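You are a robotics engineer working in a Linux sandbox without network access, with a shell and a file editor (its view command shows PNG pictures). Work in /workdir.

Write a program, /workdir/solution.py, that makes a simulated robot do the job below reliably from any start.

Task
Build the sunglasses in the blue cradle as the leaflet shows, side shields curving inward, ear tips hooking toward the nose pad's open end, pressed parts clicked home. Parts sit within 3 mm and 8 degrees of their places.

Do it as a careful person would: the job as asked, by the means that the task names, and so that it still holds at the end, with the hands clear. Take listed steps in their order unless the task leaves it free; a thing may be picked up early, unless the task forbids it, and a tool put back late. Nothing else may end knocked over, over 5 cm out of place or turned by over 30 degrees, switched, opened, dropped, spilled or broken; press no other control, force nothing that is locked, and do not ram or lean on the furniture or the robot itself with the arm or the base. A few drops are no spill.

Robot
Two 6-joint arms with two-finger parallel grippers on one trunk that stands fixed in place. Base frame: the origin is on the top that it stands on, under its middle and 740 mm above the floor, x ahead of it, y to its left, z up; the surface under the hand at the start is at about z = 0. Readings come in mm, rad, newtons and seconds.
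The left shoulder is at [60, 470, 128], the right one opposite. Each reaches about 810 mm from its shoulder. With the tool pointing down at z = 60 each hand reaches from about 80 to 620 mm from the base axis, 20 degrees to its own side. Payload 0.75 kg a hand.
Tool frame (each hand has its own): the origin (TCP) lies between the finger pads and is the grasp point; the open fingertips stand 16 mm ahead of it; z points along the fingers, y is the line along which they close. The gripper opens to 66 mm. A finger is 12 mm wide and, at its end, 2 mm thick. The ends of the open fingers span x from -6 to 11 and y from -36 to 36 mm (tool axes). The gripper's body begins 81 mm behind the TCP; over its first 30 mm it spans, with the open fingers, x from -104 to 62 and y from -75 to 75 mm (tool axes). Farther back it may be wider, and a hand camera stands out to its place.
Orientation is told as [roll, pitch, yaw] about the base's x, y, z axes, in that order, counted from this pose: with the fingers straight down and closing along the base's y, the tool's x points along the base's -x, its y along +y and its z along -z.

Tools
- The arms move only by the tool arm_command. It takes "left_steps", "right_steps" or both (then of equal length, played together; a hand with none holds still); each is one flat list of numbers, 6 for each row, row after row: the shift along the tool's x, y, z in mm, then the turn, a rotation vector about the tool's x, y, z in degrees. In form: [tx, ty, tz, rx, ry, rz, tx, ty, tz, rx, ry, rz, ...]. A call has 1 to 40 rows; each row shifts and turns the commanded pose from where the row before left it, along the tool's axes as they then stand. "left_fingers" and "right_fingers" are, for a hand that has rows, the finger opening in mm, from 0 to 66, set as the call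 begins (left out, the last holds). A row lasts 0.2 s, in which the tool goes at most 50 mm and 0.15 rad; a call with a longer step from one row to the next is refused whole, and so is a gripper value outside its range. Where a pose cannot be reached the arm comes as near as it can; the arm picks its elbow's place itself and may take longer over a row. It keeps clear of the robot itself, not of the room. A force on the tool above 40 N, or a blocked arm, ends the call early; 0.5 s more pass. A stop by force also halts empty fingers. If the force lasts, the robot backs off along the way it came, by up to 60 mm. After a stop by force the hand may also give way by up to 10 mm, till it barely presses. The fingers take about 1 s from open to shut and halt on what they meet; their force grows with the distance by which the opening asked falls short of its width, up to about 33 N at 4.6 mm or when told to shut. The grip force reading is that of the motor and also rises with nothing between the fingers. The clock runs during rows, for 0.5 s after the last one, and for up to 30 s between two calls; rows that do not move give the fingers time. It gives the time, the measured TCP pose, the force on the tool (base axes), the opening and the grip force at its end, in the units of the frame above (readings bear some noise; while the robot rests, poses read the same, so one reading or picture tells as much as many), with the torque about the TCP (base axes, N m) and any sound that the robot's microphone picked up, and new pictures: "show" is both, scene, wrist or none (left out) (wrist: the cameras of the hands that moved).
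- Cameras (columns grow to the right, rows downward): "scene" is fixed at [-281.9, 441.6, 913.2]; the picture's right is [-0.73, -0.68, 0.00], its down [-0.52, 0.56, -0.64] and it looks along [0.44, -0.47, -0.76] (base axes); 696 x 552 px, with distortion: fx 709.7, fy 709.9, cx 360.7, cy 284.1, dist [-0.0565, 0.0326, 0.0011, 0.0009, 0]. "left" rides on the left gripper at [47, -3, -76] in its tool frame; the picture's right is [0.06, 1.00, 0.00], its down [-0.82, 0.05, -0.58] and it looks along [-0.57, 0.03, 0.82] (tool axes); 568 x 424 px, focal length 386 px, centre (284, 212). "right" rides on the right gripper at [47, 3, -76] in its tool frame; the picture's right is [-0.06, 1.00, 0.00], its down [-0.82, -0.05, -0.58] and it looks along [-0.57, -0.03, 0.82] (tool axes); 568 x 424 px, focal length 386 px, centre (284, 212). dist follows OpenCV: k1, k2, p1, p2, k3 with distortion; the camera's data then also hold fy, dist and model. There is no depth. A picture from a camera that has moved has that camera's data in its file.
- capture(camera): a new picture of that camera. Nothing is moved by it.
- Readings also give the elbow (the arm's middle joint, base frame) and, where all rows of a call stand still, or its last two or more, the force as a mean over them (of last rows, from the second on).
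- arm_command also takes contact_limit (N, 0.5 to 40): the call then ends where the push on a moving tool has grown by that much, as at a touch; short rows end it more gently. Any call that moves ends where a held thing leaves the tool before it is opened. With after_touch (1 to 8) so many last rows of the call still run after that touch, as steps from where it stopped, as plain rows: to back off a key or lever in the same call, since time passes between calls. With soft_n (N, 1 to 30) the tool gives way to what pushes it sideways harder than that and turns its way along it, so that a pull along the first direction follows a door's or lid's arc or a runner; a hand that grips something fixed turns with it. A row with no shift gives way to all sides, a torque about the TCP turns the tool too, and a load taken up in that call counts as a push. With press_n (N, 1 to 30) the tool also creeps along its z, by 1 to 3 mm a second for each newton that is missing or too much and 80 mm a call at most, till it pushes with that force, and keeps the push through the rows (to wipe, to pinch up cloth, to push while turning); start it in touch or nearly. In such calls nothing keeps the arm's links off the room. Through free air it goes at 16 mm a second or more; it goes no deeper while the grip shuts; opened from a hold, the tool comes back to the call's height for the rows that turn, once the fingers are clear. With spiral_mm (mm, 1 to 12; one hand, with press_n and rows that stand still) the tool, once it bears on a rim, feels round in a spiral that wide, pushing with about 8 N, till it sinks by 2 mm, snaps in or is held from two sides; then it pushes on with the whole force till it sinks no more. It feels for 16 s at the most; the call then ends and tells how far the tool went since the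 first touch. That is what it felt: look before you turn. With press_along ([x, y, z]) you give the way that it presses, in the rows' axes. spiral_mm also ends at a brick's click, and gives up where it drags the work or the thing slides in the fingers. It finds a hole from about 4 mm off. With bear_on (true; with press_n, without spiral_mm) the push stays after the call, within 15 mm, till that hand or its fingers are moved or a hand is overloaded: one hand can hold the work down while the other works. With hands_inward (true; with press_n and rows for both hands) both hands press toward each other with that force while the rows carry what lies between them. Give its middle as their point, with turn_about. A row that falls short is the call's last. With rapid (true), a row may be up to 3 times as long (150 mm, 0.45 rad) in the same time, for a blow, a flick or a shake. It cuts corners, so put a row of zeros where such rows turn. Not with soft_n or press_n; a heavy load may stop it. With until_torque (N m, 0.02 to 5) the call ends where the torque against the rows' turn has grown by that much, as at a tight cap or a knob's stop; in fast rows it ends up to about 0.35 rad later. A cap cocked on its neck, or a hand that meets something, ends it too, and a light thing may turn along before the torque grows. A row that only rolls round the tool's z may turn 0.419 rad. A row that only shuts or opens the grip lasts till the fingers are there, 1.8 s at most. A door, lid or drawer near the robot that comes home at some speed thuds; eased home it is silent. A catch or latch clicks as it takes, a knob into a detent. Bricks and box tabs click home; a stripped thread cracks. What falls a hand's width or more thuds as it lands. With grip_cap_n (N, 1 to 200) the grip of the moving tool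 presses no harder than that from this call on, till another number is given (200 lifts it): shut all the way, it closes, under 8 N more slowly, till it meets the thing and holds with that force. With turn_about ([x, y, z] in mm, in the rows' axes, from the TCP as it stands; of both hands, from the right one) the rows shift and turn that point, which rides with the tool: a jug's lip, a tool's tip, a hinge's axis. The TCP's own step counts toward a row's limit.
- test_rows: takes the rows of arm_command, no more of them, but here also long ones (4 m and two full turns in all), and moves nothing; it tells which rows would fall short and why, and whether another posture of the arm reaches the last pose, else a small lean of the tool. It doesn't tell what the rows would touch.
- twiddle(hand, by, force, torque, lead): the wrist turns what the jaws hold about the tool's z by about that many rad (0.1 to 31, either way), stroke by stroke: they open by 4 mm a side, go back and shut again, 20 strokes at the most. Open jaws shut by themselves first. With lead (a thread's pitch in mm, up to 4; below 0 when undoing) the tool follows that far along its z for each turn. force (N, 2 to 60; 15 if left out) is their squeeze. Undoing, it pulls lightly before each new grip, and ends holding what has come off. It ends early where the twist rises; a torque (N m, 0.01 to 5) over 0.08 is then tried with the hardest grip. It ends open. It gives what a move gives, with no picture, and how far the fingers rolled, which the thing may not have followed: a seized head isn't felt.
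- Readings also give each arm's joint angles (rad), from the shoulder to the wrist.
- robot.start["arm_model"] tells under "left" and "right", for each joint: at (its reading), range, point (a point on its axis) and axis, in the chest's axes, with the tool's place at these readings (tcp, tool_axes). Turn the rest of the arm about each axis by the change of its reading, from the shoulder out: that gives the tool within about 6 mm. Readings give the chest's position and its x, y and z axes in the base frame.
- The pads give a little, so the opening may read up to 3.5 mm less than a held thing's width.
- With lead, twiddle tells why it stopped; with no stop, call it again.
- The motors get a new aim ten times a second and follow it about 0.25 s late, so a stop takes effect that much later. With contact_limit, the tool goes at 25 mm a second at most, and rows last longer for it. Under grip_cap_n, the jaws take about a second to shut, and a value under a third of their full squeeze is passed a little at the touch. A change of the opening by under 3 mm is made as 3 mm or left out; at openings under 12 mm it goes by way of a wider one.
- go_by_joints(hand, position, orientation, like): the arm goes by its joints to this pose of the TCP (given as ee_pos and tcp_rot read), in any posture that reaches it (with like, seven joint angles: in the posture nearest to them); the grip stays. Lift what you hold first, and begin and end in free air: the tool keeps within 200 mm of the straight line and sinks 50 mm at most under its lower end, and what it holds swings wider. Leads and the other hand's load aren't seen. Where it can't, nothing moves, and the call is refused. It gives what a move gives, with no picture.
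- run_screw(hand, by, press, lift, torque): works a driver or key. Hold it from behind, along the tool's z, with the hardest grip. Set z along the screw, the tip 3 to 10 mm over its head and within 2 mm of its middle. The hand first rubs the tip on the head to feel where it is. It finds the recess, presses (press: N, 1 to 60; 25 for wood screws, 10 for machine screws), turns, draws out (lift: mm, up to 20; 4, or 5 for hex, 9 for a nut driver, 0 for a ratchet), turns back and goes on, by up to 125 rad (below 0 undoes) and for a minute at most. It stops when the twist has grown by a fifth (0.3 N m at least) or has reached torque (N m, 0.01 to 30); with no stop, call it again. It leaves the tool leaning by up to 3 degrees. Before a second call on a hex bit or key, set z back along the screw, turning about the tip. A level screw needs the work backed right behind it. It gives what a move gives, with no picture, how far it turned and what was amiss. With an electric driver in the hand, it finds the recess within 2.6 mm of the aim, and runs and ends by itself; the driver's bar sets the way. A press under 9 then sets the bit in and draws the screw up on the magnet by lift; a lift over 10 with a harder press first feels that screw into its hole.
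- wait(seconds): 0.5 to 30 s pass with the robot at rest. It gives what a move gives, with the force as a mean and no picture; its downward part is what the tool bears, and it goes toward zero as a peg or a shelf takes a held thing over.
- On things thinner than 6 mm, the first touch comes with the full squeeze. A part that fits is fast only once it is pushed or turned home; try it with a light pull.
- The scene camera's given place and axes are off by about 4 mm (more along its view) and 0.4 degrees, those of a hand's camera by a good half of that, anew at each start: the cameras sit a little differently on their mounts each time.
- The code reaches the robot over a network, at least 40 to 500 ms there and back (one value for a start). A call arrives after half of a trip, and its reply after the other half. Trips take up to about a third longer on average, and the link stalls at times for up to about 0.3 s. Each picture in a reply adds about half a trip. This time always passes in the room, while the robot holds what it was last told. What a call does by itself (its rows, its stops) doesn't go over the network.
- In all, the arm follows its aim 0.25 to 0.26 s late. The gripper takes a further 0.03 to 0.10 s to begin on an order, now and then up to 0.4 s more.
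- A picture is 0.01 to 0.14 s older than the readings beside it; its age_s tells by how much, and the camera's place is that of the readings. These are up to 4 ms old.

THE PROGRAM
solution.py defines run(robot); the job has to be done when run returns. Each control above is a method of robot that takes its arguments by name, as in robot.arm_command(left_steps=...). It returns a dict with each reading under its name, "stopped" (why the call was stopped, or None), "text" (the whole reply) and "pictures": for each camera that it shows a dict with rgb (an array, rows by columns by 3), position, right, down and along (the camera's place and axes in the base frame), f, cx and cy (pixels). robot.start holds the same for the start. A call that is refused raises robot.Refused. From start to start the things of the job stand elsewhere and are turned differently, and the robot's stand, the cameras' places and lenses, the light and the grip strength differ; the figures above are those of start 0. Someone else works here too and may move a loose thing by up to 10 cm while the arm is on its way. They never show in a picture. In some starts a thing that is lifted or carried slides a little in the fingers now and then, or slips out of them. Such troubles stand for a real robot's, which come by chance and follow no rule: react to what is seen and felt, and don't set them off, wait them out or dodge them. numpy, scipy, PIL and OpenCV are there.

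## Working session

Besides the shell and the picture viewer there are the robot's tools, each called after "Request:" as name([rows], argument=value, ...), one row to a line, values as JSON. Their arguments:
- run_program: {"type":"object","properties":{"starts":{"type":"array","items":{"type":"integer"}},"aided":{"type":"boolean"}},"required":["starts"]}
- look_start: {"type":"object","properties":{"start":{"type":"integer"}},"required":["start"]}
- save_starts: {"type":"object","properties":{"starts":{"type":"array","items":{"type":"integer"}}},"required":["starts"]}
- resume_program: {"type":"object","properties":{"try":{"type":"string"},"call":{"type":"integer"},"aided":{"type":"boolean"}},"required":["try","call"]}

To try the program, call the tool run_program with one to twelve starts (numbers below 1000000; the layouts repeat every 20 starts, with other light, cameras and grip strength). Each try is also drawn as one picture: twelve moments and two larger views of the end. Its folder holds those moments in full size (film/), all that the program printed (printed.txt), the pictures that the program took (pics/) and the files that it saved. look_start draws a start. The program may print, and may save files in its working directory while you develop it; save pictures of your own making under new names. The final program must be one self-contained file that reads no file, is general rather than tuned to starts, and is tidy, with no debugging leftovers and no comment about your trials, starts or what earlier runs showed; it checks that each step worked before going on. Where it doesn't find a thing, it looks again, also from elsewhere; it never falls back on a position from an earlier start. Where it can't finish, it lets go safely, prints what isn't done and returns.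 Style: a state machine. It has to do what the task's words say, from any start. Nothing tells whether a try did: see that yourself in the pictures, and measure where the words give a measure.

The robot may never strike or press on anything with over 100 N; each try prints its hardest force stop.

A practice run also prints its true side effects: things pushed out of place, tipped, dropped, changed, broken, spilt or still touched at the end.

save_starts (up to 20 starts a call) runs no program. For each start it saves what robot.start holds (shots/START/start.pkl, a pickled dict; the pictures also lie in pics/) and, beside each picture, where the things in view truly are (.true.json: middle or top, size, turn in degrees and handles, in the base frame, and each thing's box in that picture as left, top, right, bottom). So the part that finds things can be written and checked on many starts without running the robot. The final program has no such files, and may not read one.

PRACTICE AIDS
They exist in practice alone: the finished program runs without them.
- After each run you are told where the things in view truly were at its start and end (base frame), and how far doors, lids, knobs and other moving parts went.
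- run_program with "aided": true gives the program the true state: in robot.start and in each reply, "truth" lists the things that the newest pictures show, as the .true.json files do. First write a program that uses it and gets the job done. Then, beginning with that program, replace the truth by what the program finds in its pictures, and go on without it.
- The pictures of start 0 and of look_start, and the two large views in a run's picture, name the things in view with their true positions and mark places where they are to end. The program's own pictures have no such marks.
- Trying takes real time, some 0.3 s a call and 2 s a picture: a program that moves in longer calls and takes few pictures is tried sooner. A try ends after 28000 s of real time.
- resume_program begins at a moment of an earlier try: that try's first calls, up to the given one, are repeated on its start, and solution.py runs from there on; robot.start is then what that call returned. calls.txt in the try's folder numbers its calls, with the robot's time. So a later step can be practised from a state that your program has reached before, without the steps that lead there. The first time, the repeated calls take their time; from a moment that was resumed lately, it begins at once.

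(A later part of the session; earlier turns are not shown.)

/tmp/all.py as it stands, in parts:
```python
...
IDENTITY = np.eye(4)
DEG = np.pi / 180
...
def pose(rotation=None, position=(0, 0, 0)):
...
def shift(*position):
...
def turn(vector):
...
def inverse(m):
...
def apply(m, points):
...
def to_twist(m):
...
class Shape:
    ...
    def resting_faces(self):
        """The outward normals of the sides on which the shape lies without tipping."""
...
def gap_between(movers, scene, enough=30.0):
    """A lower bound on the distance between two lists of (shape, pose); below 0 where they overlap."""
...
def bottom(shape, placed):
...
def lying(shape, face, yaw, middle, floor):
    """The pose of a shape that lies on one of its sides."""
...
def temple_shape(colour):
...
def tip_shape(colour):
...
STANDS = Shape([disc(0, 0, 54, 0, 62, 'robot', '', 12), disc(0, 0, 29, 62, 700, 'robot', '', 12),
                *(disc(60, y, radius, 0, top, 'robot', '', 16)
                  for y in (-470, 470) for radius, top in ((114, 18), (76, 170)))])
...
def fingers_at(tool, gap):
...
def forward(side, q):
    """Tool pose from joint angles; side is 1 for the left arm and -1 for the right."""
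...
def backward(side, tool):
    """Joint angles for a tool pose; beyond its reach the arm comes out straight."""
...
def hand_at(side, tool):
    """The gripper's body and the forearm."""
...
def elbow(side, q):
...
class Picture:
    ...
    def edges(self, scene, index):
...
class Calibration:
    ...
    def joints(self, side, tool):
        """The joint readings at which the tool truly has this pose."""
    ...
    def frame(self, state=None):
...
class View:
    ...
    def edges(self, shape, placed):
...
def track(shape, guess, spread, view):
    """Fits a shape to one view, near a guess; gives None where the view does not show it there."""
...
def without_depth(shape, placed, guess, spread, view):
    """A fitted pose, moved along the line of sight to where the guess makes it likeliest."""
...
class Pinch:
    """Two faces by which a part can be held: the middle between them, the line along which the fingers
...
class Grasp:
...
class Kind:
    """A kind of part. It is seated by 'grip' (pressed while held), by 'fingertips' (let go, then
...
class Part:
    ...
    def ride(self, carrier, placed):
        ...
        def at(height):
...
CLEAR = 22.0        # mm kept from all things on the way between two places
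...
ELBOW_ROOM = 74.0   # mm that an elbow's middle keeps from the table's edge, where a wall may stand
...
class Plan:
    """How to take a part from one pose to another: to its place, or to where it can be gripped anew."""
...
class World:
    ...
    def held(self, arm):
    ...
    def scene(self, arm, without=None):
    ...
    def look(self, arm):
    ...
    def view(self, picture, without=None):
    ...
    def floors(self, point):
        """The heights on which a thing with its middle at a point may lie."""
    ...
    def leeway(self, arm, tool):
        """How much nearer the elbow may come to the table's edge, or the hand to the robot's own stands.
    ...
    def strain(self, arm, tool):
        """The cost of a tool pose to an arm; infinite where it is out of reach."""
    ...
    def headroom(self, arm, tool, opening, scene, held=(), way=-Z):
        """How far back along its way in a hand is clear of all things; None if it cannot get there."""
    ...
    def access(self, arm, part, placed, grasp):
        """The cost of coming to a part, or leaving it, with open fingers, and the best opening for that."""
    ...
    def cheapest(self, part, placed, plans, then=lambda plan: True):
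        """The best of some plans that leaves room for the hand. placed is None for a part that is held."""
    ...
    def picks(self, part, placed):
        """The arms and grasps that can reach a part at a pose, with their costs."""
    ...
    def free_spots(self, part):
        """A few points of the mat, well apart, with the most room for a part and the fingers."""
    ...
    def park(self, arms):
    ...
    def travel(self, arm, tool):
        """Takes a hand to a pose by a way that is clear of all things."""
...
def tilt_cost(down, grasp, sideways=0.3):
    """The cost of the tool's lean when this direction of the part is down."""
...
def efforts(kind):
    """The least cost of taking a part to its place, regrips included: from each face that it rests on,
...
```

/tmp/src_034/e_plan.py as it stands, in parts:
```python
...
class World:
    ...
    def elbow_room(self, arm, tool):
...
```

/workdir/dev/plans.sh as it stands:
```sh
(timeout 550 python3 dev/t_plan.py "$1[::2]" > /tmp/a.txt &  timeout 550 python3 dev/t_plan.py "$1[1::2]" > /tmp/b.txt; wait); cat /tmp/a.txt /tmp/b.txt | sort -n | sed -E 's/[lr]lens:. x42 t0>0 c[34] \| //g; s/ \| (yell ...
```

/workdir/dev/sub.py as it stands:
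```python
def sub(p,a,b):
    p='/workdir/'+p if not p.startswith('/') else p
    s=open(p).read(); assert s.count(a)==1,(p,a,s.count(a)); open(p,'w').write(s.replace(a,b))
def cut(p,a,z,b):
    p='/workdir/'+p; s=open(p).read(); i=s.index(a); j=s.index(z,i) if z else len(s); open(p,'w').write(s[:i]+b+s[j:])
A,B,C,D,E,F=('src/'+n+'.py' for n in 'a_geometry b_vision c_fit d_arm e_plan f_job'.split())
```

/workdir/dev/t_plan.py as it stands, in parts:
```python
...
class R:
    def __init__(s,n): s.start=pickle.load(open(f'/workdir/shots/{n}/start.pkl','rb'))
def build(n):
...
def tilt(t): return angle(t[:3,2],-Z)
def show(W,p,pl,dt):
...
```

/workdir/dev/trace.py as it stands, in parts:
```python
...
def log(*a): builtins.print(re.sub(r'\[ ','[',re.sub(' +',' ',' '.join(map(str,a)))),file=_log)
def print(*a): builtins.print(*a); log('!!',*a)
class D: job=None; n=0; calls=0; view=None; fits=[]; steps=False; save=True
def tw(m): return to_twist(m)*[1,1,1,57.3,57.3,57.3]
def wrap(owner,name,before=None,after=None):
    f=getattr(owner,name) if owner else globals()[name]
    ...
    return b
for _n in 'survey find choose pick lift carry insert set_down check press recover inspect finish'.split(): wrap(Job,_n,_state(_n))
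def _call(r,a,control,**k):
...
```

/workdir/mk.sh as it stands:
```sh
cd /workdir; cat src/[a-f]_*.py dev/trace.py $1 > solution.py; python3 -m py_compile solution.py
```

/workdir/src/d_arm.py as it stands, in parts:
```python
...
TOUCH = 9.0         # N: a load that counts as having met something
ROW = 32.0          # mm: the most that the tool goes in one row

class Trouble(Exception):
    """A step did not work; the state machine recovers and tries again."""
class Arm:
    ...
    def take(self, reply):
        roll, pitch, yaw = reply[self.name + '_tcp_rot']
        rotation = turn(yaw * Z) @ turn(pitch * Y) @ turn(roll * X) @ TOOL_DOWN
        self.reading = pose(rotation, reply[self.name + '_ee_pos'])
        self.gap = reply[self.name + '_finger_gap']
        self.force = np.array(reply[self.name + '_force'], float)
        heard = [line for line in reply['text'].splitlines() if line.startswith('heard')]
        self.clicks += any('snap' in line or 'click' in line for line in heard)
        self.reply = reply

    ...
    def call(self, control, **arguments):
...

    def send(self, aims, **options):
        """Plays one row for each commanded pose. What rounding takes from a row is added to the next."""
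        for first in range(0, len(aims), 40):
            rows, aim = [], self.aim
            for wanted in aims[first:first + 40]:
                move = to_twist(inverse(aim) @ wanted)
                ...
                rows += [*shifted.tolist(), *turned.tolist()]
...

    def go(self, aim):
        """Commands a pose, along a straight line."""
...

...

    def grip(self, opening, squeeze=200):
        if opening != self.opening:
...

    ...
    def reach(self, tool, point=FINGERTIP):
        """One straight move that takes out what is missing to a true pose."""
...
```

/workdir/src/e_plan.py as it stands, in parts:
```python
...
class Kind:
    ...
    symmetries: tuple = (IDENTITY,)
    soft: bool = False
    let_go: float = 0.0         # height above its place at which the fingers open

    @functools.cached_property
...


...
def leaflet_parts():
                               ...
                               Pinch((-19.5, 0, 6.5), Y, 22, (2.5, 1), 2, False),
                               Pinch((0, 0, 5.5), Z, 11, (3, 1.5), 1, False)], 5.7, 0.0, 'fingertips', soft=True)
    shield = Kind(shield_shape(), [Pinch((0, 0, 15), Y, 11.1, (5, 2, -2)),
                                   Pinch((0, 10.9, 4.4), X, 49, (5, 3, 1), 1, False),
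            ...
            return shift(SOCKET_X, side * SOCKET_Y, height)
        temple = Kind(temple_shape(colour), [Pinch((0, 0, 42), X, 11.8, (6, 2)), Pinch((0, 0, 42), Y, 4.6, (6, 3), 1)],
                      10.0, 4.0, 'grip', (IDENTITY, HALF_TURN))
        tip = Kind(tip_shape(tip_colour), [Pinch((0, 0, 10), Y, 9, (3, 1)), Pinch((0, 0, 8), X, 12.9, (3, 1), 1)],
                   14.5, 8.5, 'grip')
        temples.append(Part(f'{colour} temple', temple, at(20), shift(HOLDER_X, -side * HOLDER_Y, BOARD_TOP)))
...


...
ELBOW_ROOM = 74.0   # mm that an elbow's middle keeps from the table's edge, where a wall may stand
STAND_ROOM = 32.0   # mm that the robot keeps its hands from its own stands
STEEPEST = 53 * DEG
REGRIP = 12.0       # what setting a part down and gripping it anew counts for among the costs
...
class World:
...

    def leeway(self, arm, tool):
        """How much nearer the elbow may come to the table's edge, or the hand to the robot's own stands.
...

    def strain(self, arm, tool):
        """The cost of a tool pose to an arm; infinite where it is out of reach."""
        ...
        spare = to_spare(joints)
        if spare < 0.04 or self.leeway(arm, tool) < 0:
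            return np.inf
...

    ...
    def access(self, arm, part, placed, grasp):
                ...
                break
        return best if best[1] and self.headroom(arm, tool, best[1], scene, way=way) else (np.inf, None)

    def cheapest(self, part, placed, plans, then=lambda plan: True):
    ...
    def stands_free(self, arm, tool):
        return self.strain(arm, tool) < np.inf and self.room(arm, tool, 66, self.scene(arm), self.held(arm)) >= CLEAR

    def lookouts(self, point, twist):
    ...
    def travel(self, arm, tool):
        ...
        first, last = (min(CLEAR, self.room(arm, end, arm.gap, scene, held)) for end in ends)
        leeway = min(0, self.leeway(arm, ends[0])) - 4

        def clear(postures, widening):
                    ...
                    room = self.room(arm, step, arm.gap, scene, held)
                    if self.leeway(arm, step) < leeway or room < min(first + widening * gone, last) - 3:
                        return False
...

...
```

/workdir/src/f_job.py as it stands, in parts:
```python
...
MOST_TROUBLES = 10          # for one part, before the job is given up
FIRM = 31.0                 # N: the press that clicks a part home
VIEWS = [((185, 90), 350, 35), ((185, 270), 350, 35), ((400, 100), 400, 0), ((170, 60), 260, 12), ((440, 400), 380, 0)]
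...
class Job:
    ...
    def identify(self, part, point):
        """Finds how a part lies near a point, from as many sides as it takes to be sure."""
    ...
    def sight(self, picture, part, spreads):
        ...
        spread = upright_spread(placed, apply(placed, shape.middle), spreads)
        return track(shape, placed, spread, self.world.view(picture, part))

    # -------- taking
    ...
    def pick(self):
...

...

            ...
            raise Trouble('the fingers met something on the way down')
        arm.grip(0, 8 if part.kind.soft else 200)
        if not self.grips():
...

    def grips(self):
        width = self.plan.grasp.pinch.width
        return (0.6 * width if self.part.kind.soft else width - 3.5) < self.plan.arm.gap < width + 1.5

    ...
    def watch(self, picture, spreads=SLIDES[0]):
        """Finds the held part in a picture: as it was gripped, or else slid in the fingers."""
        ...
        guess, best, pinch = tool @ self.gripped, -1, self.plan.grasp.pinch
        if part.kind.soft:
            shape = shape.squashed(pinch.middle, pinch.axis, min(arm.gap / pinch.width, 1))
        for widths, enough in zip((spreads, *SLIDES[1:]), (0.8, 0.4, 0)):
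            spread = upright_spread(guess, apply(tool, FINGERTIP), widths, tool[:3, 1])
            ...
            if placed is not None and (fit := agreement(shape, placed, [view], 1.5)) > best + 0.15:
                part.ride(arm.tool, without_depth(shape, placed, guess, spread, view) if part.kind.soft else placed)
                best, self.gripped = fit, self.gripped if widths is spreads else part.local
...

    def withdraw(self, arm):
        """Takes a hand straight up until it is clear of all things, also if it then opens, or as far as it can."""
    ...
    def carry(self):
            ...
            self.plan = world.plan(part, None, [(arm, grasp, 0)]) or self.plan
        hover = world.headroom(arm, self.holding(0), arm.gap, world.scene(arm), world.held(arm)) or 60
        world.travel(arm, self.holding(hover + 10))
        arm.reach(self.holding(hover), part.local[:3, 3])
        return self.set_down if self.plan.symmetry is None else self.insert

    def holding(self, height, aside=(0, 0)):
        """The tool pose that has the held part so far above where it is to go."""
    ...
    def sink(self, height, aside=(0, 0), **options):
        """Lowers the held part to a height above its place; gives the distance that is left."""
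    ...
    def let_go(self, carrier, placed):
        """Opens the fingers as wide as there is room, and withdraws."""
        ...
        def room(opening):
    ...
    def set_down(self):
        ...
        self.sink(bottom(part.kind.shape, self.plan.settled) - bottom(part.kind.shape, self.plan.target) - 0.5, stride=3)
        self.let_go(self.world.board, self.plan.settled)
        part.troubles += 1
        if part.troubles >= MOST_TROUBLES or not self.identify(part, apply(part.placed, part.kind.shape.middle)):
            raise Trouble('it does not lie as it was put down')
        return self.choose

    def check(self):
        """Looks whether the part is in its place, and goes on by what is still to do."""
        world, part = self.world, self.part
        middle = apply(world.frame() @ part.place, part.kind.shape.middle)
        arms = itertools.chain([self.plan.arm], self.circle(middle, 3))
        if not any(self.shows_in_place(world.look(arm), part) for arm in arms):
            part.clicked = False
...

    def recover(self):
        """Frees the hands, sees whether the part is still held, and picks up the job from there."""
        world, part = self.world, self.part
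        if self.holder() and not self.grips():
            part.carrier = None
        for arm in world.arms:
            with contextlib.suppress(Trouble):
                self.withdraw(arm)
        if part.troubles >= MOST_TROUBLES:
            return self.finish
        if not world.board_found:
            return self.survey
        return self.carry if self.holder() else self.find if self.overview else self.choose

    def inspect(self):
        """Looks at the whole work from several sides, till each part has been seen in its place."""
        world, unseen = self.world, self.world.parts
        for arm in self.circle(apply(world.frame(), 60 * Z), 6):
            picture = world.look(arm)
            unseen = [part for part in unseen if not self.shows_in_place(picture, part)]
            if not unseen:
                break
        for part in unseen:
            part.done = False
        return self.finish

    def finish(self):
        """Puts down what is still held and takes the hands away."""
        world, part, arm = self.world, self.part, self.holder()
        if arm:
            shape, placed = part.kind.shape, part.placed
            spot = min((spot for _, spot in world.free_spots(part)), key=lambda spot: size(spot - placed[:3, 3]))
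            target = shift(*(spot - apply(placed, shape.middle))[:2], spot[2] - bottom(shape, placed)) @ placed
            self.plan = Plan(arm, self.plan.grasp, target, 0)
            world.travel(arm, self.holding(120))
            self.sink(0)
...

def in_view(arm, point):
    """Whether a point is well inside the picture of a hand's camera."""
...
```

```bash
cd /workdir && cat runs/039_start125/log.txt; for s in 120 121 123 124 127 128 129 130 136 137; do awk '/== insert \[(yellow|green)/{p=1} /== check/{p=0} p&&/reply|steps/{l=$0} /grip 33/&&p{print substr(l,length(l)-120)}' runs/037_start$s/log.txt; done | cut -c1-140; grep -h "rise 40.*gap [4-8]\." runs/03[2-7]_start*/log.txt | awk '{print $NF}' | sort | uniq -c
```

```text
28 5.5 31.9 None
24 5.5 31.8 None
20 5.8 21.4 None
16 6.0 16.5 None
12 6.5 13.4 None
8 6.5 10.0 None
12 6.5 11.0 None
16 6.2 14.7 None
20 6.0 18.0 None
24 6.0 18.0 None
28 5.5 31.9 None
32 5.5 32.0 None
200 5.2 31.9 None
-0.0,-0.4,-10.5/8 -0.1,0.1,-10.2/8 -0.4,0.3,-9.5/10 -0.2,-0.2,-8.6/9 -0.6,-0.8,-7.7/10 -0.1,-1.5,-3.9/12 -0.9,0.4,-3.8/10
ps -0.4,-0.3,-12.3/10 -0.0,0.1,-9.5/8 -0.3,-0.4,-9.0/9 -0.2,-0.2,-7.4/9 0.0,0.5,-5.3/10 0.1,0.8,-2.7/13 -0.2,-0.7,-2.8/12
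0.3,-0.2,-9.9/7 -0.6,0.3,-8.6/11 -0.7,0.4,-8.1/13 -0.6,-0.3,-8.0/10 -0.7,-0.6,-7.8/11 -0.1,-1.4,-3.7/10 -0.4,-0.2,-3.5/12
 steps -0.4,0.0,-9.7/9 -0.5,-0.1,-9.2/11 -0.8,-0.5,-8.2/14 -0.9,-0.3,-7.8/12 -0.4,1.3,-3.6/11 -1.0,-0.3,-3.7/12
steps 0.1,-0.1,-10.2/8 0.2,-0.5,-10.0/7 0.1,0.2,-9.7/12 0.4,-0.9,-8.6/9 0.3,-0.7,-7.7/12 0.7,-2.2,-3.9/10 0.2,0.4,-4.0/11
-0.5,-0.2,-9.8/8 -0.2,-0.4,-9.1/8 -0.8,-0.4,-8.1/12 -0.9,-0.4,-7.7/12 -0.4,-0.0,-6.5/8 -0.8,0.9,-2.7/15 -0.8,-0.3,-2.8/11
,-11.3/6 0.2,0.1,-9.6/8 0.1,0.4,-8.5/10 0.4,-1.0,-8.4/5 0.1,1.4,-8.3/13 0.1,0.9,-7.9/10 0.3,-0.7,-4.1/11 -0.0,1.1,-3.4/13
 steps -0.1,-0.6,-10.1/10 -0.0,-0.6,-8.9/11 -0.1,-0.5,-8.7/13 0.0,-0.2,-7.6/13 0.0,1.0,-3.5/13 -0.3,0.1,-3.4/9
ps -0.2,-0.1,-10.2/5 -0.3,0.5,-9.9/8 -0.6,0.6,-8.8/11 -0.5,0.5,-8.5/9 -0.4,-0.1,-8.0/11 0.6,-2.2,-3.8/11 -0.6,-0.0,-3.7/9
/7 -0.6,-0.5,-8.6/9 -0.5,-0.2,-8.5/6 -0.5,-0.1,-7.5/13 -0.4,1.0,-7.3/8 -0.4,1.0,-7.2/14 -0.1,2.4,-3.1/9 -0.4,-0.1,-3.2/10
4/6 -0.3,0.2,-10.4/9 -0.5,0.3,-9.5/10 -0.5,0.2,-9.5/9 -0.3,0.1,-9.4/12 -0.5,-0.4,-8.7/11 0.2,-2.2,-4.2/11 0.0,-1.3,-4.3/4
eps -0.2,0.5,-11.1/7 -0.4,0.2,-10.2/8 -0.7,-0.0,-9.2/11 -0.8,0.3,-8.2/8 -0.7,0.3,-7.9/11 -0.1,1.6,-3.4/9 -0.9,0.1,-3.4/11
 steps 0.7,0.6,-10.2/8 0.6,0.6,-8.5/13 0.5,-0.2,-8.4/10 0.6,-1.3,-4.6/8 0.8,-0.6,-3.8/6
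 steps 0.3,0.8,-9.9/7 -0.0,-0.3,-9.7/8 -0.0,-0.2,-9.1/9 -0.6,0.2,-7.5/10 0.3,0.6,-4.5/10 -0.1,-0.4,-3.4/8
8 -0.2,0.4,-10.4/7 -0.4,0.4,-10.0/9 -0.3,0.2,-9.0/9 -0.7,-0.8,-8.4/8 -0.6,-0.8,-7.9/12 -0.6,-1.7,-3.2/12 -0.5,0.7,-3.3/11
 0.0,-0.1,-11.7/9 -0.4,-0.3,-11.1/13 -0.5,-0.4,-10.8/11 0.2,0.4,-9.8/12 0.2,0.5,-8.7/18 0.5,1.5,-4.7/14 -0.3,-0.8,-4.7/12
 steps 0.2,0.6,-10.6/10 0.1,0.6,-9.6/10 0.1,0.6,-9.3/9 0.1,0.5,-8.5/10 0.1,0.4,-8.4/14 0.3,-0.7,-4.0/10 -0.0,1.3,-4.0/11
2.4/8 -0.4,0.2,-10.4/7 -0.2,0.6,-8.9/8 -0.2,0.5,-8.5/10 0.1,1.0,-7.8/11 0.1,1.7,-6.8/14 0.1,1.9,-2.8/17 -0.6,-0.8,-2.6/14
 steps 0.1,0.0,-10.7/8 -0.1,0.3,-10.0/9 -0.3,0.3,-9.3/8 -0.3,0.2,-9.1/11 0.3,-1.6,-5.8/6 -0.7,1.3,-4.0/14
0.0,-0.1,-10.9/6 -0.1,-0.2,-9.9/8 -0.4,-0.5,-8.9/11 -0.4,-0.3,-8.1/11 -0.3,-0.0,-7.8/12 -0.1,0.7,-3.6/11 -0.6,-0.0,-3.6/9
      2 5.5
      1 7.6
      6 7.9
      9 8.0
     14 8.1
     19 8.2
      4 8.3
      5 8.4
```

```bash
cd /workdir && cat > dev/x_look.py <<'EOF'

def run(robot):
    def p(t,r): log(t,r['left_finger_gap'],r['left_grasp_force'],r['stopped'],r['left_ee_pos'])
    p('start',robot.start)
    p('shut',robot.arm_command(left_steps=[0]*6*8,left_fingers=0,grip_cap_n=16))
    for k in range(7): p('up',robot.arm_command(left_steps=[0.9,0,-5,0,0,0]))
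    for cap in (20,24,28,32,200):
        p(cap,robot.arm_command(left_steps=[0]*6*8,left_fingers=0,grip_cap_n=cap))
    for k in range(3): p('up',robot.arm_command(left_steps=[0.9,0,-5,0,0,0]))
EOF
sh mk.sh dev/x_look.py
```

```text
(no output)
```

Request:
resume_program(try="037_start125", call=593)

```text
start 125: the program ran to its end; ended at 858 s after 16 calls; force stops 0; side effects: click tip0 is still touched; picture: runs/040_start125/film.png
truly, at the start (base frame, mm): black side shield middle [263.0, 220.0, 20.0], turned -82.0 degrees; black side shield middle [107.0, -271.0, 20.0], turned -161.0 degrees; brown lens middle [120.0, 100.0, 23.0], turned -90.0 degrees; red temple arm middle [230.0, -163.0, 59.0], turned -90.0 degrees; yellow ear tip middle [222.0, 175.0, 39.0], turned -90.0 degrees; brown lens middle [120.0, -160.0, 23.0], turned -90.0 degrees; blue temple arm middle [230.0, 107.0, 59.0], turned -90.0 degrees; green ear tip middle [222.0, -235.0, 39.0], turned -90.0 degrees; orange nose pad middle [199.0, -179.0, 14.0], turned 2.0 degrees; sunglasses leaflet middle [482.0, -20.0, 133.0], turned -99.0 degrees; white frame front middle [195.0, -30.0, 24.0], turned -90.0 degrees; sunglasses board middle [175.0, -30.0, 17.0], turned -90.0 degrees
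truly, at the end (base frame, mm): black side shield middle [194.0, 37.0, 41.0], turned 91.0 degrees; black side shield middle [196.0, -88.0, 41.0], turned -89.0 degrees; brown lens middle [190.0, 8.0, 23.0], turned -88.0 degrees; red temple arm middle [193.0, 41.0, 71.0], turned -89.0 degrees; yellow ear tip middle [204.0, 181.0, 77.0], turned -92.0 degrees; brown lens middle [192.0, -60.0, 23.0], turned -89.0 degrees; blue temple arm middle [197.0, -92.0, 71.0], turned -89.0 degrees; green ear tip middle [221.0, -230.0, 39.0], turned -89.0 degrees; orange nose pad middle [189.0, -26.0, 30.0], turned -90.0 degrees; white frame front middle [191.0, -26.0, 24.0], turned -89.0 degrees; sunglasses board middle [171.0, -27.0, 17.0], turned -89.0 degrees; sunglasses leaflet middle [482.0, -20.0, 133.0], turned -99.0 degrees
```

```bash
cd /workdir && cat runs/040_start125/log.txt
```

```text
start 25.0 0.1 None [225.7, 171.6, 39.2]
shut 8.5 17.3 None [225.5, 171.2, 39.0]
up 8.5 16.9 None [225.3, 171.5, 39.1]
up 8.5 17.5 None [222.1, 172.9, 40.1]
up 8.5 17.7 None [219.8, 174.3, 44.3]
up 8.5 17.4 None [217.1, 175.9, 49.3]
up 9.0 0.5 None [216.2, 176.8, 53.1]
up 6.2 15.9 None [214.3, 176.6, 58.5]
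up 6.2 16.2 None [212.6, 176.5, 62.2]
20 6.0 19.0 None [212.9, 175.7, 63.9]
24 6.0 18.5 None [213.0, 175.4, 64.4]
28 5.5 31.9 None [212.7, 175.4, 64.6]
32 5.5 32.4 None [212.8, 175.1, 65.1]
200 5.5 31.8 None [212.8, 174.7, 65.6]
up 5.5 32.6 None [211.8, 176.7, 67.5]
up 5.5 31.7 None [209.5, 176.8, 72.6]
up 5.5 32.6 None [207.6, 176.8, 76.9]
```

```bash
cd /workdir && cat dev/slides.py; python3 dev/slides.py '037' 2.5 5 | cut -c1-200 | head -40; grep -h "heard" runs/03[47]_start*/log.txt | sed -E 's/[0-9.]+//g' | sort | uniq -c | sort -rn | head; grep -c "rise" runs/037_start*/log.txt | tr '\n' ' '
```

```text
import sys,re,glob,numpy as np
for d in sorted(glob.glob(f'runs/{sys.argv[1]}_start*')):
    st='';pic=''
    for l in open(d+'/log.txt'):
        if l.startswith('=='): st=' '.join(l.split()[1:4])
        if l.startswith(' pic'): pic=l.split()[1]
        m=re.match(r' track (\w+) (NONE )?moved \[(.*?)\] \[(.*?)\].*out (.*)',l)
        if m:
            a,b=(np.array(x.split(),float) for x in m.group(3,4))
            if m.group(2) or np.linalg.norm(a)>float(sys.argv[2]) or np.linalg.norm(b[:2] if m.group(1)=='brown' else b)>float(sys.argv[3]): print(d[5:],st,pic,m.group(1),m.group(2) or '',a,b,m.group(5))
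037_start120 lift [nose pad] 37 orange  [ 0.88 -0.08 -3.19] [-0.8   2.62 -0.54] 0.63/0.72 filled 1.00
037_start120 lift [nose pad] 38 orange  [ 0.96  0.5  -3.9 ] [1.68 6.71 0.89] 0.70/0.80 filled 0.99
037_start120 insert [left shield] 62 red NONE  [0. 0. 0.] [0. 0. 0.] 0.00/0.00 filled 1.00
037_start120 insert [left shield] 63 red NONE  [0. 0. 0.] [0. 0. 0.] 0.07/0.07 filled 1.00
037_start120 inspect [green ear 86 red  [ 0.1  -0.31 -1.4 ] [-2.14  2.    4.95] 0.98/0.98 filled 0.99
037_start121 check [right lens] 36 brown  [-0.03  0.16 -2.67] [ 1.13 -0.3   0.  ] 1.00/1.00 filled 0.99
037_start121 check [red temple] 52 red  [-0.09 -1.54  2.8 ] [ 0.03 -0.01 -0.88] 0.74/0.77 filled 1.00
037_start121 check [left shield] 67 black NONE  [0. 0. 0.] [0. 0. 0.] 0.00/0.00 filled 0.78
037_start121 inspect [green ear 90 brown  [-0.8  -0.34 -2.94] [-0.72 -2.32  0.  ] 1.00/1.00 filled 0.97
037_start121 inspect [green ear 90 brown  [ 0.01 -0.6  -3.33] [ 1.5  -3.35 -0.  ] 1.00/1.00 filled 0.97
037_start121 inspect [green ear 90 red  [-0.23  0.17 -2.37] [-1.39  0.88  6.65] 0.85/0.97 filled 0.97
037_start121 inspect [green ear 90 blue  [ 0.18 -0.22 -0.93] [ 1.25  2.7  -4.32] 0.93/0.95 filled 0.99
037_start121 inspect [green ear 90 black  [ 1.13 -1.02 -2.93] [-0.06 -0.55 -0.77] 0.89/0.92 filled 1.00
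037_start122 lift [nose pad] 37 orange  [-0.2  -0.01 -0.85] [4.67 3.76 1.14] 0.74/0.80 filled 0.99
037_start122 lift [nose pad] 37 orange  [-0.75  2.85 -4.99] [4.31 1.88 0.47] 0.78/0.84 filled 1.00
037_start122 insert [nose pad] 40 orange  [-0.74 -0.39 -1.17] [-0.9   5.66 -1.31] 0.65/0.92 filled 1.00
037_start122 check [red temple] 50 red  [0.17 1.57 4.51] [-1.58  0.27  1.35] 0.99/0.99 filled 1.00
037_start122 insert [left shield] 63 red NONE  [0. 0. 0.] [0. 0. 0.] 0.00/0.00 filled 1.00
037_start122 insert [left shield] 64 red NONE  [0. 0. 0.] [0. 0. 0.] 0.00/0.00 filled 1.00
037_start122 lift [right shield] 68 black  [-3.6   2.06  0.68] [-0.31  2.43  0.19] 0.99/1.00 filled 0.99
037_start122 insert [right shield] 77 blue NONE  [0. 0. 0.] [0. 0. 0.] 0.00/0.00 filled 0.97
037_start122 insert [right shield] 78 blue NONE  [0. 0. 0.] [0. 0. 0.] 0.00/0.00 filled 0.96
037_start123 lift [nose pad] 38 orange  [-4.56 -0.38 -5.33] [ 0.79 -1.36 -0.23] 0.72/0.77 filled 1.00
037_start123 insert [left shield] 63 red NONE  [0. 0. 0.] [0. 0. 0.] 0.00/0.00 filled 1.00
037_start123 insert [left shield] 64 red NONE  [0. 0. 0.] [0. 0. 0.] 0.00/0.00 filled 1.00
037_start123 inspect [green ear 94 red  [ 0.25  0.04 -1.77] [-1.74  1.68  7.04] 0.89/0.98 filled 0.99
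037_start123 inspect [green ear 94 black  [ 1.3  -1.07 -3.17] [-0.56 -0.67 -1.01] 0.88/0.89 filled 1.00
037_start123 inspect [green ear 94 green  [ 0.16 -1.04 -2.31] [ 0.54 -0.66 -0.56] 0.88/0.96 filled 1.00
037_start124 check [blue temple] 57 blue  [-0.22  1.76 -2.  ] [ 2.1   0.18 -0.16] 0.82/0.85 filled 1.00
037_start124 insert [right shield] 70 blue NONE  [0. 0. 0.] [0. 0. 0.] 0.00/0.00 filled 0.98
037_start124 insert [right shield] 71 blue NONE  [0. 0. 0.] [0. 0. 0.] 0.00/0.00 filled 0.86
037_start125 lift [nose pad] 37 orange  [0.3  1.23 1.79] [ 5.73  0.9  -1.6 ] 0.70/0.74 filled 0.96
037_start125 lift [nose pad] 37 orange  [0.31 1.27 2.21] [ 6.55  0.76 -1.66] 0.72/0.72 filled 0.95
037_start125 insert [left shield] 69 red NONE  [0. 0. 0.] [0. 0. 0.] 0.00/0.00 filled 1.00
037_start125 insert [left shield] 70 red NONE  [0. 0. 0.] [0. 0. 0.] 0.00/0.00 filled 1.00
037_start125 insert [right shield] 76 blue NONE  [0. 0. 0.] [0. 0. 0.] 0.00/0.00 filled 0.86
037_start125 insert [right shield] 77 blue NONE  [0. 0. 0.] [0. 0. 0.] 0.00/0.00 filled 0.83
037_start127 lift [nose pad] 41 orange  [ 1.49 -0.08 -0.94] [-1.48 -7.05 -0.39] 0.64/0.77 filled 0.99
037_start127 check [red temple] 54 red  [-0.02  1.4   5.81] [-2.54 -0.17  1.57] 0.90/0.92 filled 0.99
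037_start127 pick [blue temple] 56 blue  [-0.64  2.94  0.03] [-0.04  0.62  0.17] 0.70/0.78 filled 0.98
    156  reply ['heard: snap']
      2  reply ['heard: thud']
runs/037_start120/log.txt:21 runs/037_start121/log.txt:22 runs/037_start122/log.txt:22 runs/037_start123/log.txt:23 runs/037_start124/log.txt:21 runs/037_start125/log.txt:20 runs/037_start127/log.txt:23 runs/037_start128/log.txt:23 runs/037_start129/log.txt:23 runs/037_start130/log.txt:23 runs/037_start136/log.txt:23 runs/037_start137/log.txt:26 
```

```bash
cd /workdir && grep -n -B8 "out of reach" runs/037_start127/log.txt | cut -c1-420 | grep -v " pic \|track" | head -30; grep -n "plan .*pinch.*\(12.1\|22\) " runs/037_start127/log.txt
```

```text
166- grip 23.1 -> 23.0
167- travel left to [45. 290. 69.] err [-0.6 -2.2 2.2]
168- lower left -0.3 err [0.11 -0.23] rot [-0.51 0.19 -0.03] n 0 F [-1.1 -1.6 5.5] gap 23.0
171- lower left 1.6 err [0.04 1.21] rot [0.07 -0.07 0.8 ] n 3 F [-1.3 -1. 7.1] gap 23.0
174: reply ["left hand out of reach, approached as far as the arm can: row 1 (row 1: the arm would meet the robot's body; short by 5.0 mm and 0.0 rad)"]
175- joints [-2.09 -0.18 2.6 0.42 0.96 0.96] gap 23.0 F [-1.6 -0.4 5.3]
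176:!! nose pad: a move ended early: out of reach
--
185- grip 23.1 -> 23.0
186- travel left to [50. 290. 71.] err [-0.6 -2.2 2.7]
187- lower left 0.7 err [-0.07 1.1 ] rot [-0.48 0.17 -0.02] n 0 F [-1.2 -0.7 5.7] gap 23.0
190- lower left 2.4 err [0.21 0.19] rot [0.09 -0. -0.17] n 3 F [-0.5 -1.3 6.3] gap 23.0
193: reply ["left hand out of reach, approached as far as the arm can: row 1 (row 1: the arm would meet the robot's body; short by 6.0 mm and 0.0 rad)"]
194- joints [-2.09 -0.21 2.63 0.46 0.95 -2.2 ] gap 23.0 F [0.4 -0.8 1.5]
195:!! nose pad: a move ended early: out of reach
164: plan left pinch [0. 1. 0.] 12.1 tilt 25>0 cost 3.7 
183: plan left pinch [0. 1. 0.] 12.1 tilt 26>0 cost 4.6 
202: plan left pinch [0. 1. 0.] 12.1 tilt 17>10 cost 10.1 
```

```bash
cd /workdir && PYTHONPATH=dev python3 - <<'EOF'
from sub import *
# --- the robot's own verdict near its stands
cut(E,"    def leeway(self, arm, tool):","    def strain(self",'''    def elbow_room(self, arm, tool):
        return self.edges[arm.side] - ELBOW_ROOM - arm.side * elbow(arm.side, backward(arm.side, tool))[1]

    def allowed(self, arm, tool):
        """Whether the robot lets a hand come so near its own stands."""
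        near = gap_between(hand_at(arm.side, tool) + fingers_at(tool, 66), [(STANDS, IDENTITY)], 60) < 60
        return not near or arm.allows(self.calibration.joints(arm.side, tool))

''')
sub(E,"self.leeway(arm, tool) < 0","self.elbow_room(arm, tool) < 0")
sub(E,"leeway = min(0, self.leeway(arm, ends[0])) - 4","elbow_room = min(0, self.elbow_room(arm, ends[0])) - 4")
sub(E,"self.leeway(arm, step) < leeway or","self.elbow_room(arm, step) < elbow_room or")
sub(E,"STAND_ROOM = 32.0   # mm that the robot keeps its hands from its own stands\n","")
sub(E,"""        return best if best[1] and self.headroom(arm, tool, best[1], scene, way=way) else (np.inf, None)
""","""        possible = best[1] and self.headroom(arm, tool, best[1], scene, way=way) and self.allowed(arm, tool)
        return best if possible else (np.inf, None)
""")
sub(E,"""        return self.strain(arm, tool) < np.inf and self.room(arm, tool, 66, self.scene(arm), self.held(arm)) >= CLEAR
""","""        return (self.strain(arm, tool) < np.inf and self.room(arm, tool, 66, self.scene(arm), self.held(arm)) >= CLEAR
                and self.allowed(arm, tool))
""")
cut(D,"    def send(self, aims","    def go(self",'''    def rows(self, aims):
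        """One row for each commanded pose, and the pose that they end at.
        What rounding takes from a row is added to the next."""
        rows, aim = [], self.aim
        for wanted in aims:
            move = to_twist(inverse(aim) @ wanted)
            shifted, turned = move[:3].round(1), (move[3:] / DEG).round(2)
            rows += [*shifted.tolist(), *turned.tolist()]
            aim = aim @ pose(turn(turned * DEG), shifted)
        return {self.name + '_steps': rows}, aim

    def allows(self, posture):
        """Asks the robot whether it would go to a posture."""
        way = np.linspace(backward(self.side, self.aim), posture, 7)[1:]
        rows, _ = self.rows([forward(self.side, joints) for joints in way])
        return "robot's body" not in self.robot.test_rows(**rows)['text']

    def send(self, aims, **options):
        for first in range(0, len(aims), 40):
            rows, aim = self.rows(aims[first:first + 40])
            self.call('arm_command', **rows, **options)
            self.aim = aim

''')
# --- soft parts
sub(E,"""    soft: bool = False
""","""    soft: bool = False
    squeeze: float = 32.0       # N
""")
sub(E,"""(3, 1.5), 1, False)], 5.7, 0.0, 'fingertips', soft=True)""","""(3, 1.5), 1, False)],
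                5.7, 0.0, 'fingertips', soft=True, squeeze=8.0)""")
sub(E,"""        tip = Kind(tip_shape(tip_colour), [Pinch((0, 0, 10), Y, 9, (3, 1)), Pinch((0, 0, 8), X, 12.9, (3, 1), 1)],
                   14.5, 8.5, 'grip')""","""        tip = Kind(tip_shape(tip_colour), [Pinch((0, 0, 10), Y, 9, (3, 1)), Pinch((0, 0, 8), X, 12.9, (3, 1, -1), 1)],
                   14.5, 8.5, 'grip', soft=True)""")
sub(E,"""        temple = Kind(temple_shape(colour), [Pinch((0, 0, 42), X, 11.8, (6, 2)), Pinch((0, 0, 42), Y, 4.6, (6, 3), 1)],
""","""        temple = Kind(temple_shape(colour), [Pinch((0, 0, 42), X, 11.8, (6, 2, 0.5, -1.5, -3)),
                                             Pinch((0, 0, 42), Y, 4.6, (6, 3, 0), 1)],
""")
sub(D,"    def grip(self, opening, squeeze=200):","    def grip(self, opening, squeeze=FULL_GRIP):")
sub(D,"ROW = 32.0 ","FULL_GRIP = 200     # N: the cap that leaves the grip its whole force\nROW = 32.0 ")
sub(E,"    squeeze: float = 32.0       # N\n","    squeeze: float = FULL_GRIP\n")
sub(F,"arm.grip(0, 8 if part.kind.soft else 200)","arm.grip(0, part.kind.squeeze)")
sub(F,"(0.6 * width if self.part.kind.soft else width - 3.5)","(0.45 * width if self.part.kind.soft else width - 3.5)")
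sub(F,"""        if part.kind.soft:
            shape = shape.squashed(pinch.middle, pinch.axis, min(arm.gap / pinch.width, 1))
""","""        share = (arm.gap + arm.squeeze / PAD_STIFFNESS) / pinch.width
        squashed = part.kind.soft and share < 0.95
        if squashed:
            shape = shape.squashed(pinch.middle, pinch.axis, share)
""")
sub(F,"view) if part.kind.soft else placed)","view) if squashed else placed)")
sub(F,"FIRM = 31.0 ","PAD_STIFFNESS = 40.0        # N for each mm by which the opening reads less than what is held\nFIRM = 31.0 ")
sub(D,"        self.gap = reply[self.name + '_finger_gap']\n","        self.gap, self.squeeze = reply[self.name + '_finger_gap'], reply[self.name + '_grasp_force']\n")
EOF
grep -h "grip 0 ->" runs/037_start*/log.txt | awk '{print $NF}' | sort -n | uniq -c | tr '\n' ';'; for s in 120 121 122 123 124 125 127 128 129 130; do awk '/== lift \[nose/{p=1} /== carry/{p=0} p&&/rise/{printf "%s ", $NF}' runs/037_start$s/log.txt; done
```

```text
     37 0.0;      1 7.9;      4 8.0;      5 8.1;      9 8.2;      4 8.3;      1 8.4;      1 9.1;      1 9.2;      2 9.6;      2 9.7;      4 9.9;      6 10.0;      7 10.1;      9 10.2;      2 10.3;      1 10.5;      1 10.6;      6 10.8;     13 10.9;      5 11.0;      1 17.5;      1 17.6;      1 17.7;      6 40.5;     14 40.6;      4 40.7;      2 47.8;      3 47.9;9.6 9.7 10.5 9.9 10.2 17.5 10.0 9.7 8.3 9.6 9.7 9.1 
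```

```bash
cd /workdir && PYTHONPATH=dev python3 - <<'EOF'
from sub import *
sub(F,"""        return track(shape, placed, spread, self.world.view(picture, part))
""","""        view = self.world.view(picture, part)
        found = track(shape, placed, spread, view)
        return None if found is None else without_depth(shape, found, placed, spread, view)
""")
cut(F,"""        self.let_go(self.world.board, self.plan.settled)
""","    def check(self):",'''        self.let_go(self.world.board, self.plan.settled)
        return self.review

    def review(self):
        """Looks how a part lies that has been put down."""
        part = self.part
        part.troubles += 1
        if part.troubles >= MOST_TROUBLES or not self.identify(part, apply(part.placed, part.kind.shape.middle)):
            raise Trouble('it does not lie where it was put down')
        return self.choose

''')
cut(F,"    def recover(self):","    def inspect(self):",'''    def recover(self):
        """Frees the hands, sees whether and how the part is still held, and picks up the job from there."""
        world, part, holder = self.world, self.part, self.holder()
        for arm in world.arms:
            with contextlib.suppress(Trouble):
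                self.withdraw(arm)
        seen = holder and self.watch(world.look(holder)) and self.grips()
        if holder and holder.gap < 1:
            part.carrier = None
        if part.troubles >= MOST_TROUBLES:
            return self.finish
        if not world.board_found:
            return self.survey
        if self.holder():
            return self.carry if seen else self.put_aside
        return self.find if self.overview else self.choose

    def put_aside(self):
        """Puts the held part gently on a free spot of the mat, as it is."""
        world, part, arm = self.world, self.part, self.plan.arm
        shape, placed, grasp = part.kind.shape, part.placed, Grasp(self.plan.grasp.pinch, inverse(part.local))
        plans = []
        for room, spot in world.free_spots(part):
            target = shift(*(spot - apply(placed, shape.middle))[:2], spot[2] - bottom(shape, placed)) @ placed
            plans.append(Plan(arm, grasp, target, world.strain(arm, target @ grasp.hand) + 60 / room))
        plan = world.cheapest(part, None, plans)
        if not plan:
            raise Trouble('there is no room to put it down')
        self.plan = plan
        self.hover()
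        self.sink(0, stride=6)
        self.let_go(world.board, plan.target)
        return self.review

''')
cut(F,"    def finish(self):","def in_view",'''    def finish(self):
        """Puts down what is still held and takes the hands away."""
        if self.holder():
            self.put_aside()
        self.world.park(self.world.arms)


''')
sub(F,"""        hover = world.headroom(arm, self.holding(0), arm.gap, world.scene(arm), world.held(arm)) or 60
        world.travel(arm, self.holding(hover + 10))
        arm.reach(self.holding(hover), part.local[:3, 3])
        return self.set_down if self.plan.symmetry is None else self.insert
""","""        self.hover()
        return self.set_down if self.plan.symmetry is None else self.insert

    def hover(self):
        world, arm = self.world, self.plan.arm
        height = world.headroom(arm, self.holding(0), arm.gap, world.scene(arm), world.held(arm)) or 60
        world.travel(arm, self.holding(height + 10))
        arm.reach(self.holding(height), self.part.local[:3, 3])
""")
sub('dev/trace.py',"recover inspect finish","recover inspect finish put_aside review")
sub('dev/t_plan.py',"    def __init__(s,n):","    def test_rows(s,**k): return dict(text='')\n    def __init__(s,n):")
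EOF
cat > /tmp/t.py <<'EOF'
import sys; sys.argv=['x','[]']
exec(open('/workdir/dev/t_plan.py').read())
W=build(0); rng=np.random.default_rng(int(os.environ.get('S',0)))
for k in (0,3,7):
    p=W.parts[k]; sh=p.kind.shape; print(p.name,len(p.kind.grasps),[f.round(2) for f in sh.resting_faces],efforts(p.kind)[0])
    for q in W.parts[:k]: q.carrier,q.local=W.frame,q.place
    for face in sh.resting_faces:
      for n in range(6):
        spot=[(130,60),(270,-30),(330,100),(140,-200),(300,-250),(160,150)][n]; floor=W.floors(np.r_[spot,12])[-1]
        p.ride(W.board,lying(sh,face,rng.uniform(0,6.3),np.r_[spot,0],floor))
        if gap_between([(sh,shift(0,0,1)@p.placed)],W.scene(W.arms[0],p),3)<0: continue
        out=[]
        for j in range(4):
            t0=time.time(); pl=W.plan(p,p.placed,W.picks(p,p.placed))
            if not pl: out.append('NONE [%.0fs]'%(time.time()-t0)); break
            out.append(show(W,p,pl,time.time()-t0))
            if pl.symmetry is not None: break
            p.ride(W.board,pl.settled)
        print(face.round(1),spot,' | '.join(out).replace(p.name,''),flush=True)
EOF
timeout 550 python3 /tmp/t.py
```

```text
left lens 576 [array([ 0.,  0., -1.]), array([-0.,  0.,  1.])] [0. 0.]
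[ 0.  0. -1.] (270, -30) :r y42 t0>0 c5 [2s]
[ 0.  0. -1.] (330, 100) :l x42 t0>0 c5
[ 0.  0. -1.] (140, -200) :r x42 t0>0 c4
[ 0.  0. -1.] (300, -250) :r x42 t0>0 c4
[ 0.  0. -1.] (160, 150) :l y42 t0>0 c5
[-0.  0.  1.] (270, -30) :r y42 t0>0 c8 [3s] SYM
[-0.  0.  1.] (330, 100) :l x42 t0>0 c8 SYM
[-0.  0.  1.] (140, -200) :r y42 t0>0 c7 SYM
[-0.  0.  1.] (300, -250) :r x42 t0>0 c7 SYM
[-0.  0.  1.] (160, 150) :l y42 t0>0 c7 SYM
red temple 576 [array([-1., -0.,  0.]), array([ 0., -1.,  0.]), array([ 0.  ,  1.  , -0.02]), array([1., 0., 0.])] [4.47 3.47 3.35 4.47]
[-1. -0.  0.] (330, 100) :l y5 t0>0 c11 [2s] REST tilt 90 | :l y5 t50>40 c11
[-1. -0.  0.] (140, -200) :r y5 t0>0 c11 [8s] REST tilt 90 | :l y5 t40>50 c12
[-1. -0.  0.] (160, 150) :l y5 t0>0 c11 [2s] REST tilt 90 | :l y5 t40>50 c11
[ 0. -1.  0.] (130, 60) NONE [5s]
[ 0. -1.  0.] (270, -30) :r x12 t0>0 c10 [8s] REST tilt 90 | :r x12 t40>50 c17 SYM
[ 0. -1.  0.] (330, 100) :r x12 t40>50 c19 SYM
[ 0. -1.  0.] (160, 150) :l x12 t0>0 c10 [8s] REST tilt 90 | :r x12 t40>50 c19 SYM
[ 0.  1. -0.] (270, -30) :r x12 t1>1 c10 [9s] REST tilt 89 | :r x12 t49>40 c12
[ 0.  1. -0.] (330, 100) :l x12 t1>1 c10 [12s] REST tilt 89 | :r x12 t39>50 c15
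[ 0.  1. -0.] (140, -200) :r x12 t39>50 c13
[ 0.  1. -0.] (160, 150) :l x12 t1>1 c9 [5s] REST tilt 89 | :r x12 t39>50 c15
[1. 0. 0.] (330, 100) :l y5 t0>0 c11 [3s] REST tilt 90 | :l y5 t40>50 c14 SYM
[1. 0. 0.] (140, -200) :r y5 t0>0 c11 [8s] REST tilt 90 | :l y5 t40>50 c15 SYM
[1. 0. 0.] (160, 150) :l y5 t0>0 c10 [2s] REST tilt 90 | :l y5 t50>40 c14 SYM
yellow ear tip 308 [array([-0.95, -0.  , -0.33]), array([-0.  , -1.  ,  0.05]), array([-0., -0., -1.]), array([-0.  ,  1.  ,  0.05]), array([ 0.99, -0.  ,  0.16])] [2.17 4.69 0.   4.69 4.15]
[-0.9 -0.  -0.3] (130, 60) :l y9 t1>1 c6 [3s] REST tilt 71 | :l y9 t31>40 c6
[-0.9 -0.  -0.3] (270, -30) :l y9 t21>50 c10
[-0.9 -0.  -0.3] (330, 100) :l y9 t31>40 c7
[-0.9 -0.  -0.3] (140, -200) :r y9 t1>1 c6 [5s] REST tilt 71 | :l y9 t21>50 c10
[-0.9 -0.  -0.3] (160, 150) :l y9 t1>1 c6 [2s] REST tilt 71 | :l y9 t31>40 c6
[-0.  -1.   0.1] (130, 60) NONE [55s]
[-0.  -1.   0.1] (270, -30) NONE [58s]
[-0.  -1.   0.1] (330, 100) NONE [54s]
[-0.  -1.   0.1] (140, -200) NONE [47s]
[-0.  -1.   0.1] (300, -250) NONE [47s]
[-0.  -1.   0.1] (160, 150) NONE [60s]
[-0. -0. -1.] (130, 60) :l y9 t10>10 c7
[-0. -0. -1.] (270, -30) :l y9 t10>10 c5
[-0. -0. -1.] (330, 100) :l y9 t10>10 c5
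[-0. -0. -1.] (140, -200) :r y9 t10>10 c5
[-0. -0. -1.] (300, -250) :r y9 t10>10 c5
[-0. -0. -1.] (160, 150) :l y9 t10>10 c5
[-0.   1.   0.1] (130, 60) NONE [6s]
[-0.   1.   0.1] (270, -30) NONE [68s]
```

```bash
cd /workdir && cat > /tmp/t.py <<'EOF'
import sys; sys.argv=['x','[]']
exec(open('/workdir/dev/t_plan.py').read())
W=build(0); p=W.parts[7]; sh=p.kind.shape
for q in W.parts[:7]: q.carrier,q.local=W.frame,q.place
for yaw in (0,1.5,3):
  p.ride(W.board,lying(sh,sh.resting_faces[1],yaw,np.r_[330,100,0],0))
  for arm,g,c in W.picks(p,p.placed):
    T=W.frame()@p.place; tc=tilt_cost(-T[2,:3],g)
    if tc<np.inf and arm.side>0:
        t=p.placed@g.hand
        print(yaw,arm.name,g.pinch.width,g.cost,'t %.0f>%.0f'%(tilt(t)/DEG,tilt(T@g.hand)/DEG),'room %.1f'%W.room(arm,t,g.pinch.width,W.scene(arm,p),enough=3),W.access(arm,p,p.placed,g),[W.strain(arm,shift(0,0,u)@T@g.hand) for u in (0,54)],W.access(arm,p,T,g),backward(1,T@g.hand))
EOF
python3 /tmp/t.py | sed 's/np.float64//g' | cut -c1-220 | head -30
```

```text
0 left 12.9 1.0 t 43>50 room 0.0 (inf, None) [(1.56930526155932), (1.196302775558431)] (inf, None) [-1.1   0.01  2.18 -1.22  0.38  1.51]
0 left 12.9 1.7 t 43>50 room 0.8 ((3.9418971109053365), 28.9) [(1.5460319575473846), (1.1822072960115464)] (inf, None) [-1.1   0.    2.18 -1.21  0.38  1.5 ]
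0 left 12.9 2.4 t 43>50 room 2.2 ((1.3508293100458304), 28.9) [(1.5231969153429037), (1.1683266203716156)] (inf, None) [-1.1  -0.    2.19 -1.2   0.39  1.49]
0 left 12.9 1.0 t 43>50 room 0.0 (inf, None) [(1.5790939462668019), (1.461389649340608)] (inf, None) [-1.09  0.01  2.2  -1.27  0.38 -1.57]
0 left 12.9 1.7 t 43>50 room 0.7 ((4.127244280638989), 28.9) [(1.5607398259936327), (1.4493020469489455)] (inf, None) [-1.09  0.    2.2  -1.26  0.38 -1.58]
0 left 12.9 2.4 t 43>50 room 2.2 ((1.371942649609707), 28.9) [(1.5427702434048942), (1.4374206963806124)] (inf, None) [-1.09 -0.    2.21 -1.25  0.38 -1.59]
1.5 left 12.9 1.0 t 43>50 room -75.0 (inf, None) [(1.56930526155932), (1.196302775558431)] (inf, None) [-1.1   0.01  2.18 -1.22  0.38  1.51]
1.5 left 12.9 1.7 t 43>50 room -75.4 (inf, None) [(1.5460319575473846), (1.1822072960115464)] (inf, None) [-1.1   0.    2.18 -1.21  0.38  1.5 ]
1.5 left 12.9 2.4 t 43>50 room -75.7 (inf, None) [(1.5231969153429037), (1.1683266203716156)] (inf, None) [-1.1  -0.    2.19 -1.2   0.39  1.49]
1.5 left 12.9 1.0 t 43>50 room -36.0 (inf, None) [(1.5790939462668019), (1.461389649340608)] (inf, None) [-1.09  0.01  2.2  -1.27  0.38 -1.57]
1.5 left 12.9 1.7 t 43>50 room -36.6 (inf, None) [(1.5607398259936327), (1.4493020469489455)] (inf, None) [-1.09  0.    2.2  -1.26  0.38 -1.58]
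1.5 left 12.9 2.4 t 43>50 room -37.2 (inf, None) [(1.5427702434048942), (1.4374206963806124)] (inf, None) [-1.09 -0.    2.21 -1.25  0.38 -1.59]
3 left 12.9 1.0 t 43>50 room -5.9 (inf, None) [(1.56930526155932), (1.196302775558431)] (inf, None) [-1.1   0.01  2.18 -1.22  0.38  1.51]
3 left 12.9 1.7 t 43>50 room -4.6 (inf, None) [(1.5460319575473846), (1.1822072960115464)] (inf, None) [-1.1   0.    2.18 -1.21  0.38  1.5 ]
3 left 12.9 2.4 t 43>50 room -3.3 (inf, None) [(1.5231969153429037), (1.1683266203716156)] (inf, None) [-1.1  -0.    2.19 -1.2   0.39  1.49]
3 left 12.9 1.0 t 43>50 room -6.7 (inf, None) [(1.5790939462668019), (1.461389649340608)] (inf, None) [-1.09  0.01  2.2  -1.27  0.38 -1.57]
3 left 12.9 1.7 t 43>50 room -6.5 (inf, None) [(1.5607398259936327), (1.4493020469489455)] (inf, None) [-1.09  0.    2.2  -1.26  0.38 -1.58]
3 left 12.9 2.4 t 43>50 room -6.2 (inf, None) [(1.5427702434048942), (1.4374206963806124)] (inf, None) [-1.09 -0.    2.21 -1.25  0.38 -1.59]
```

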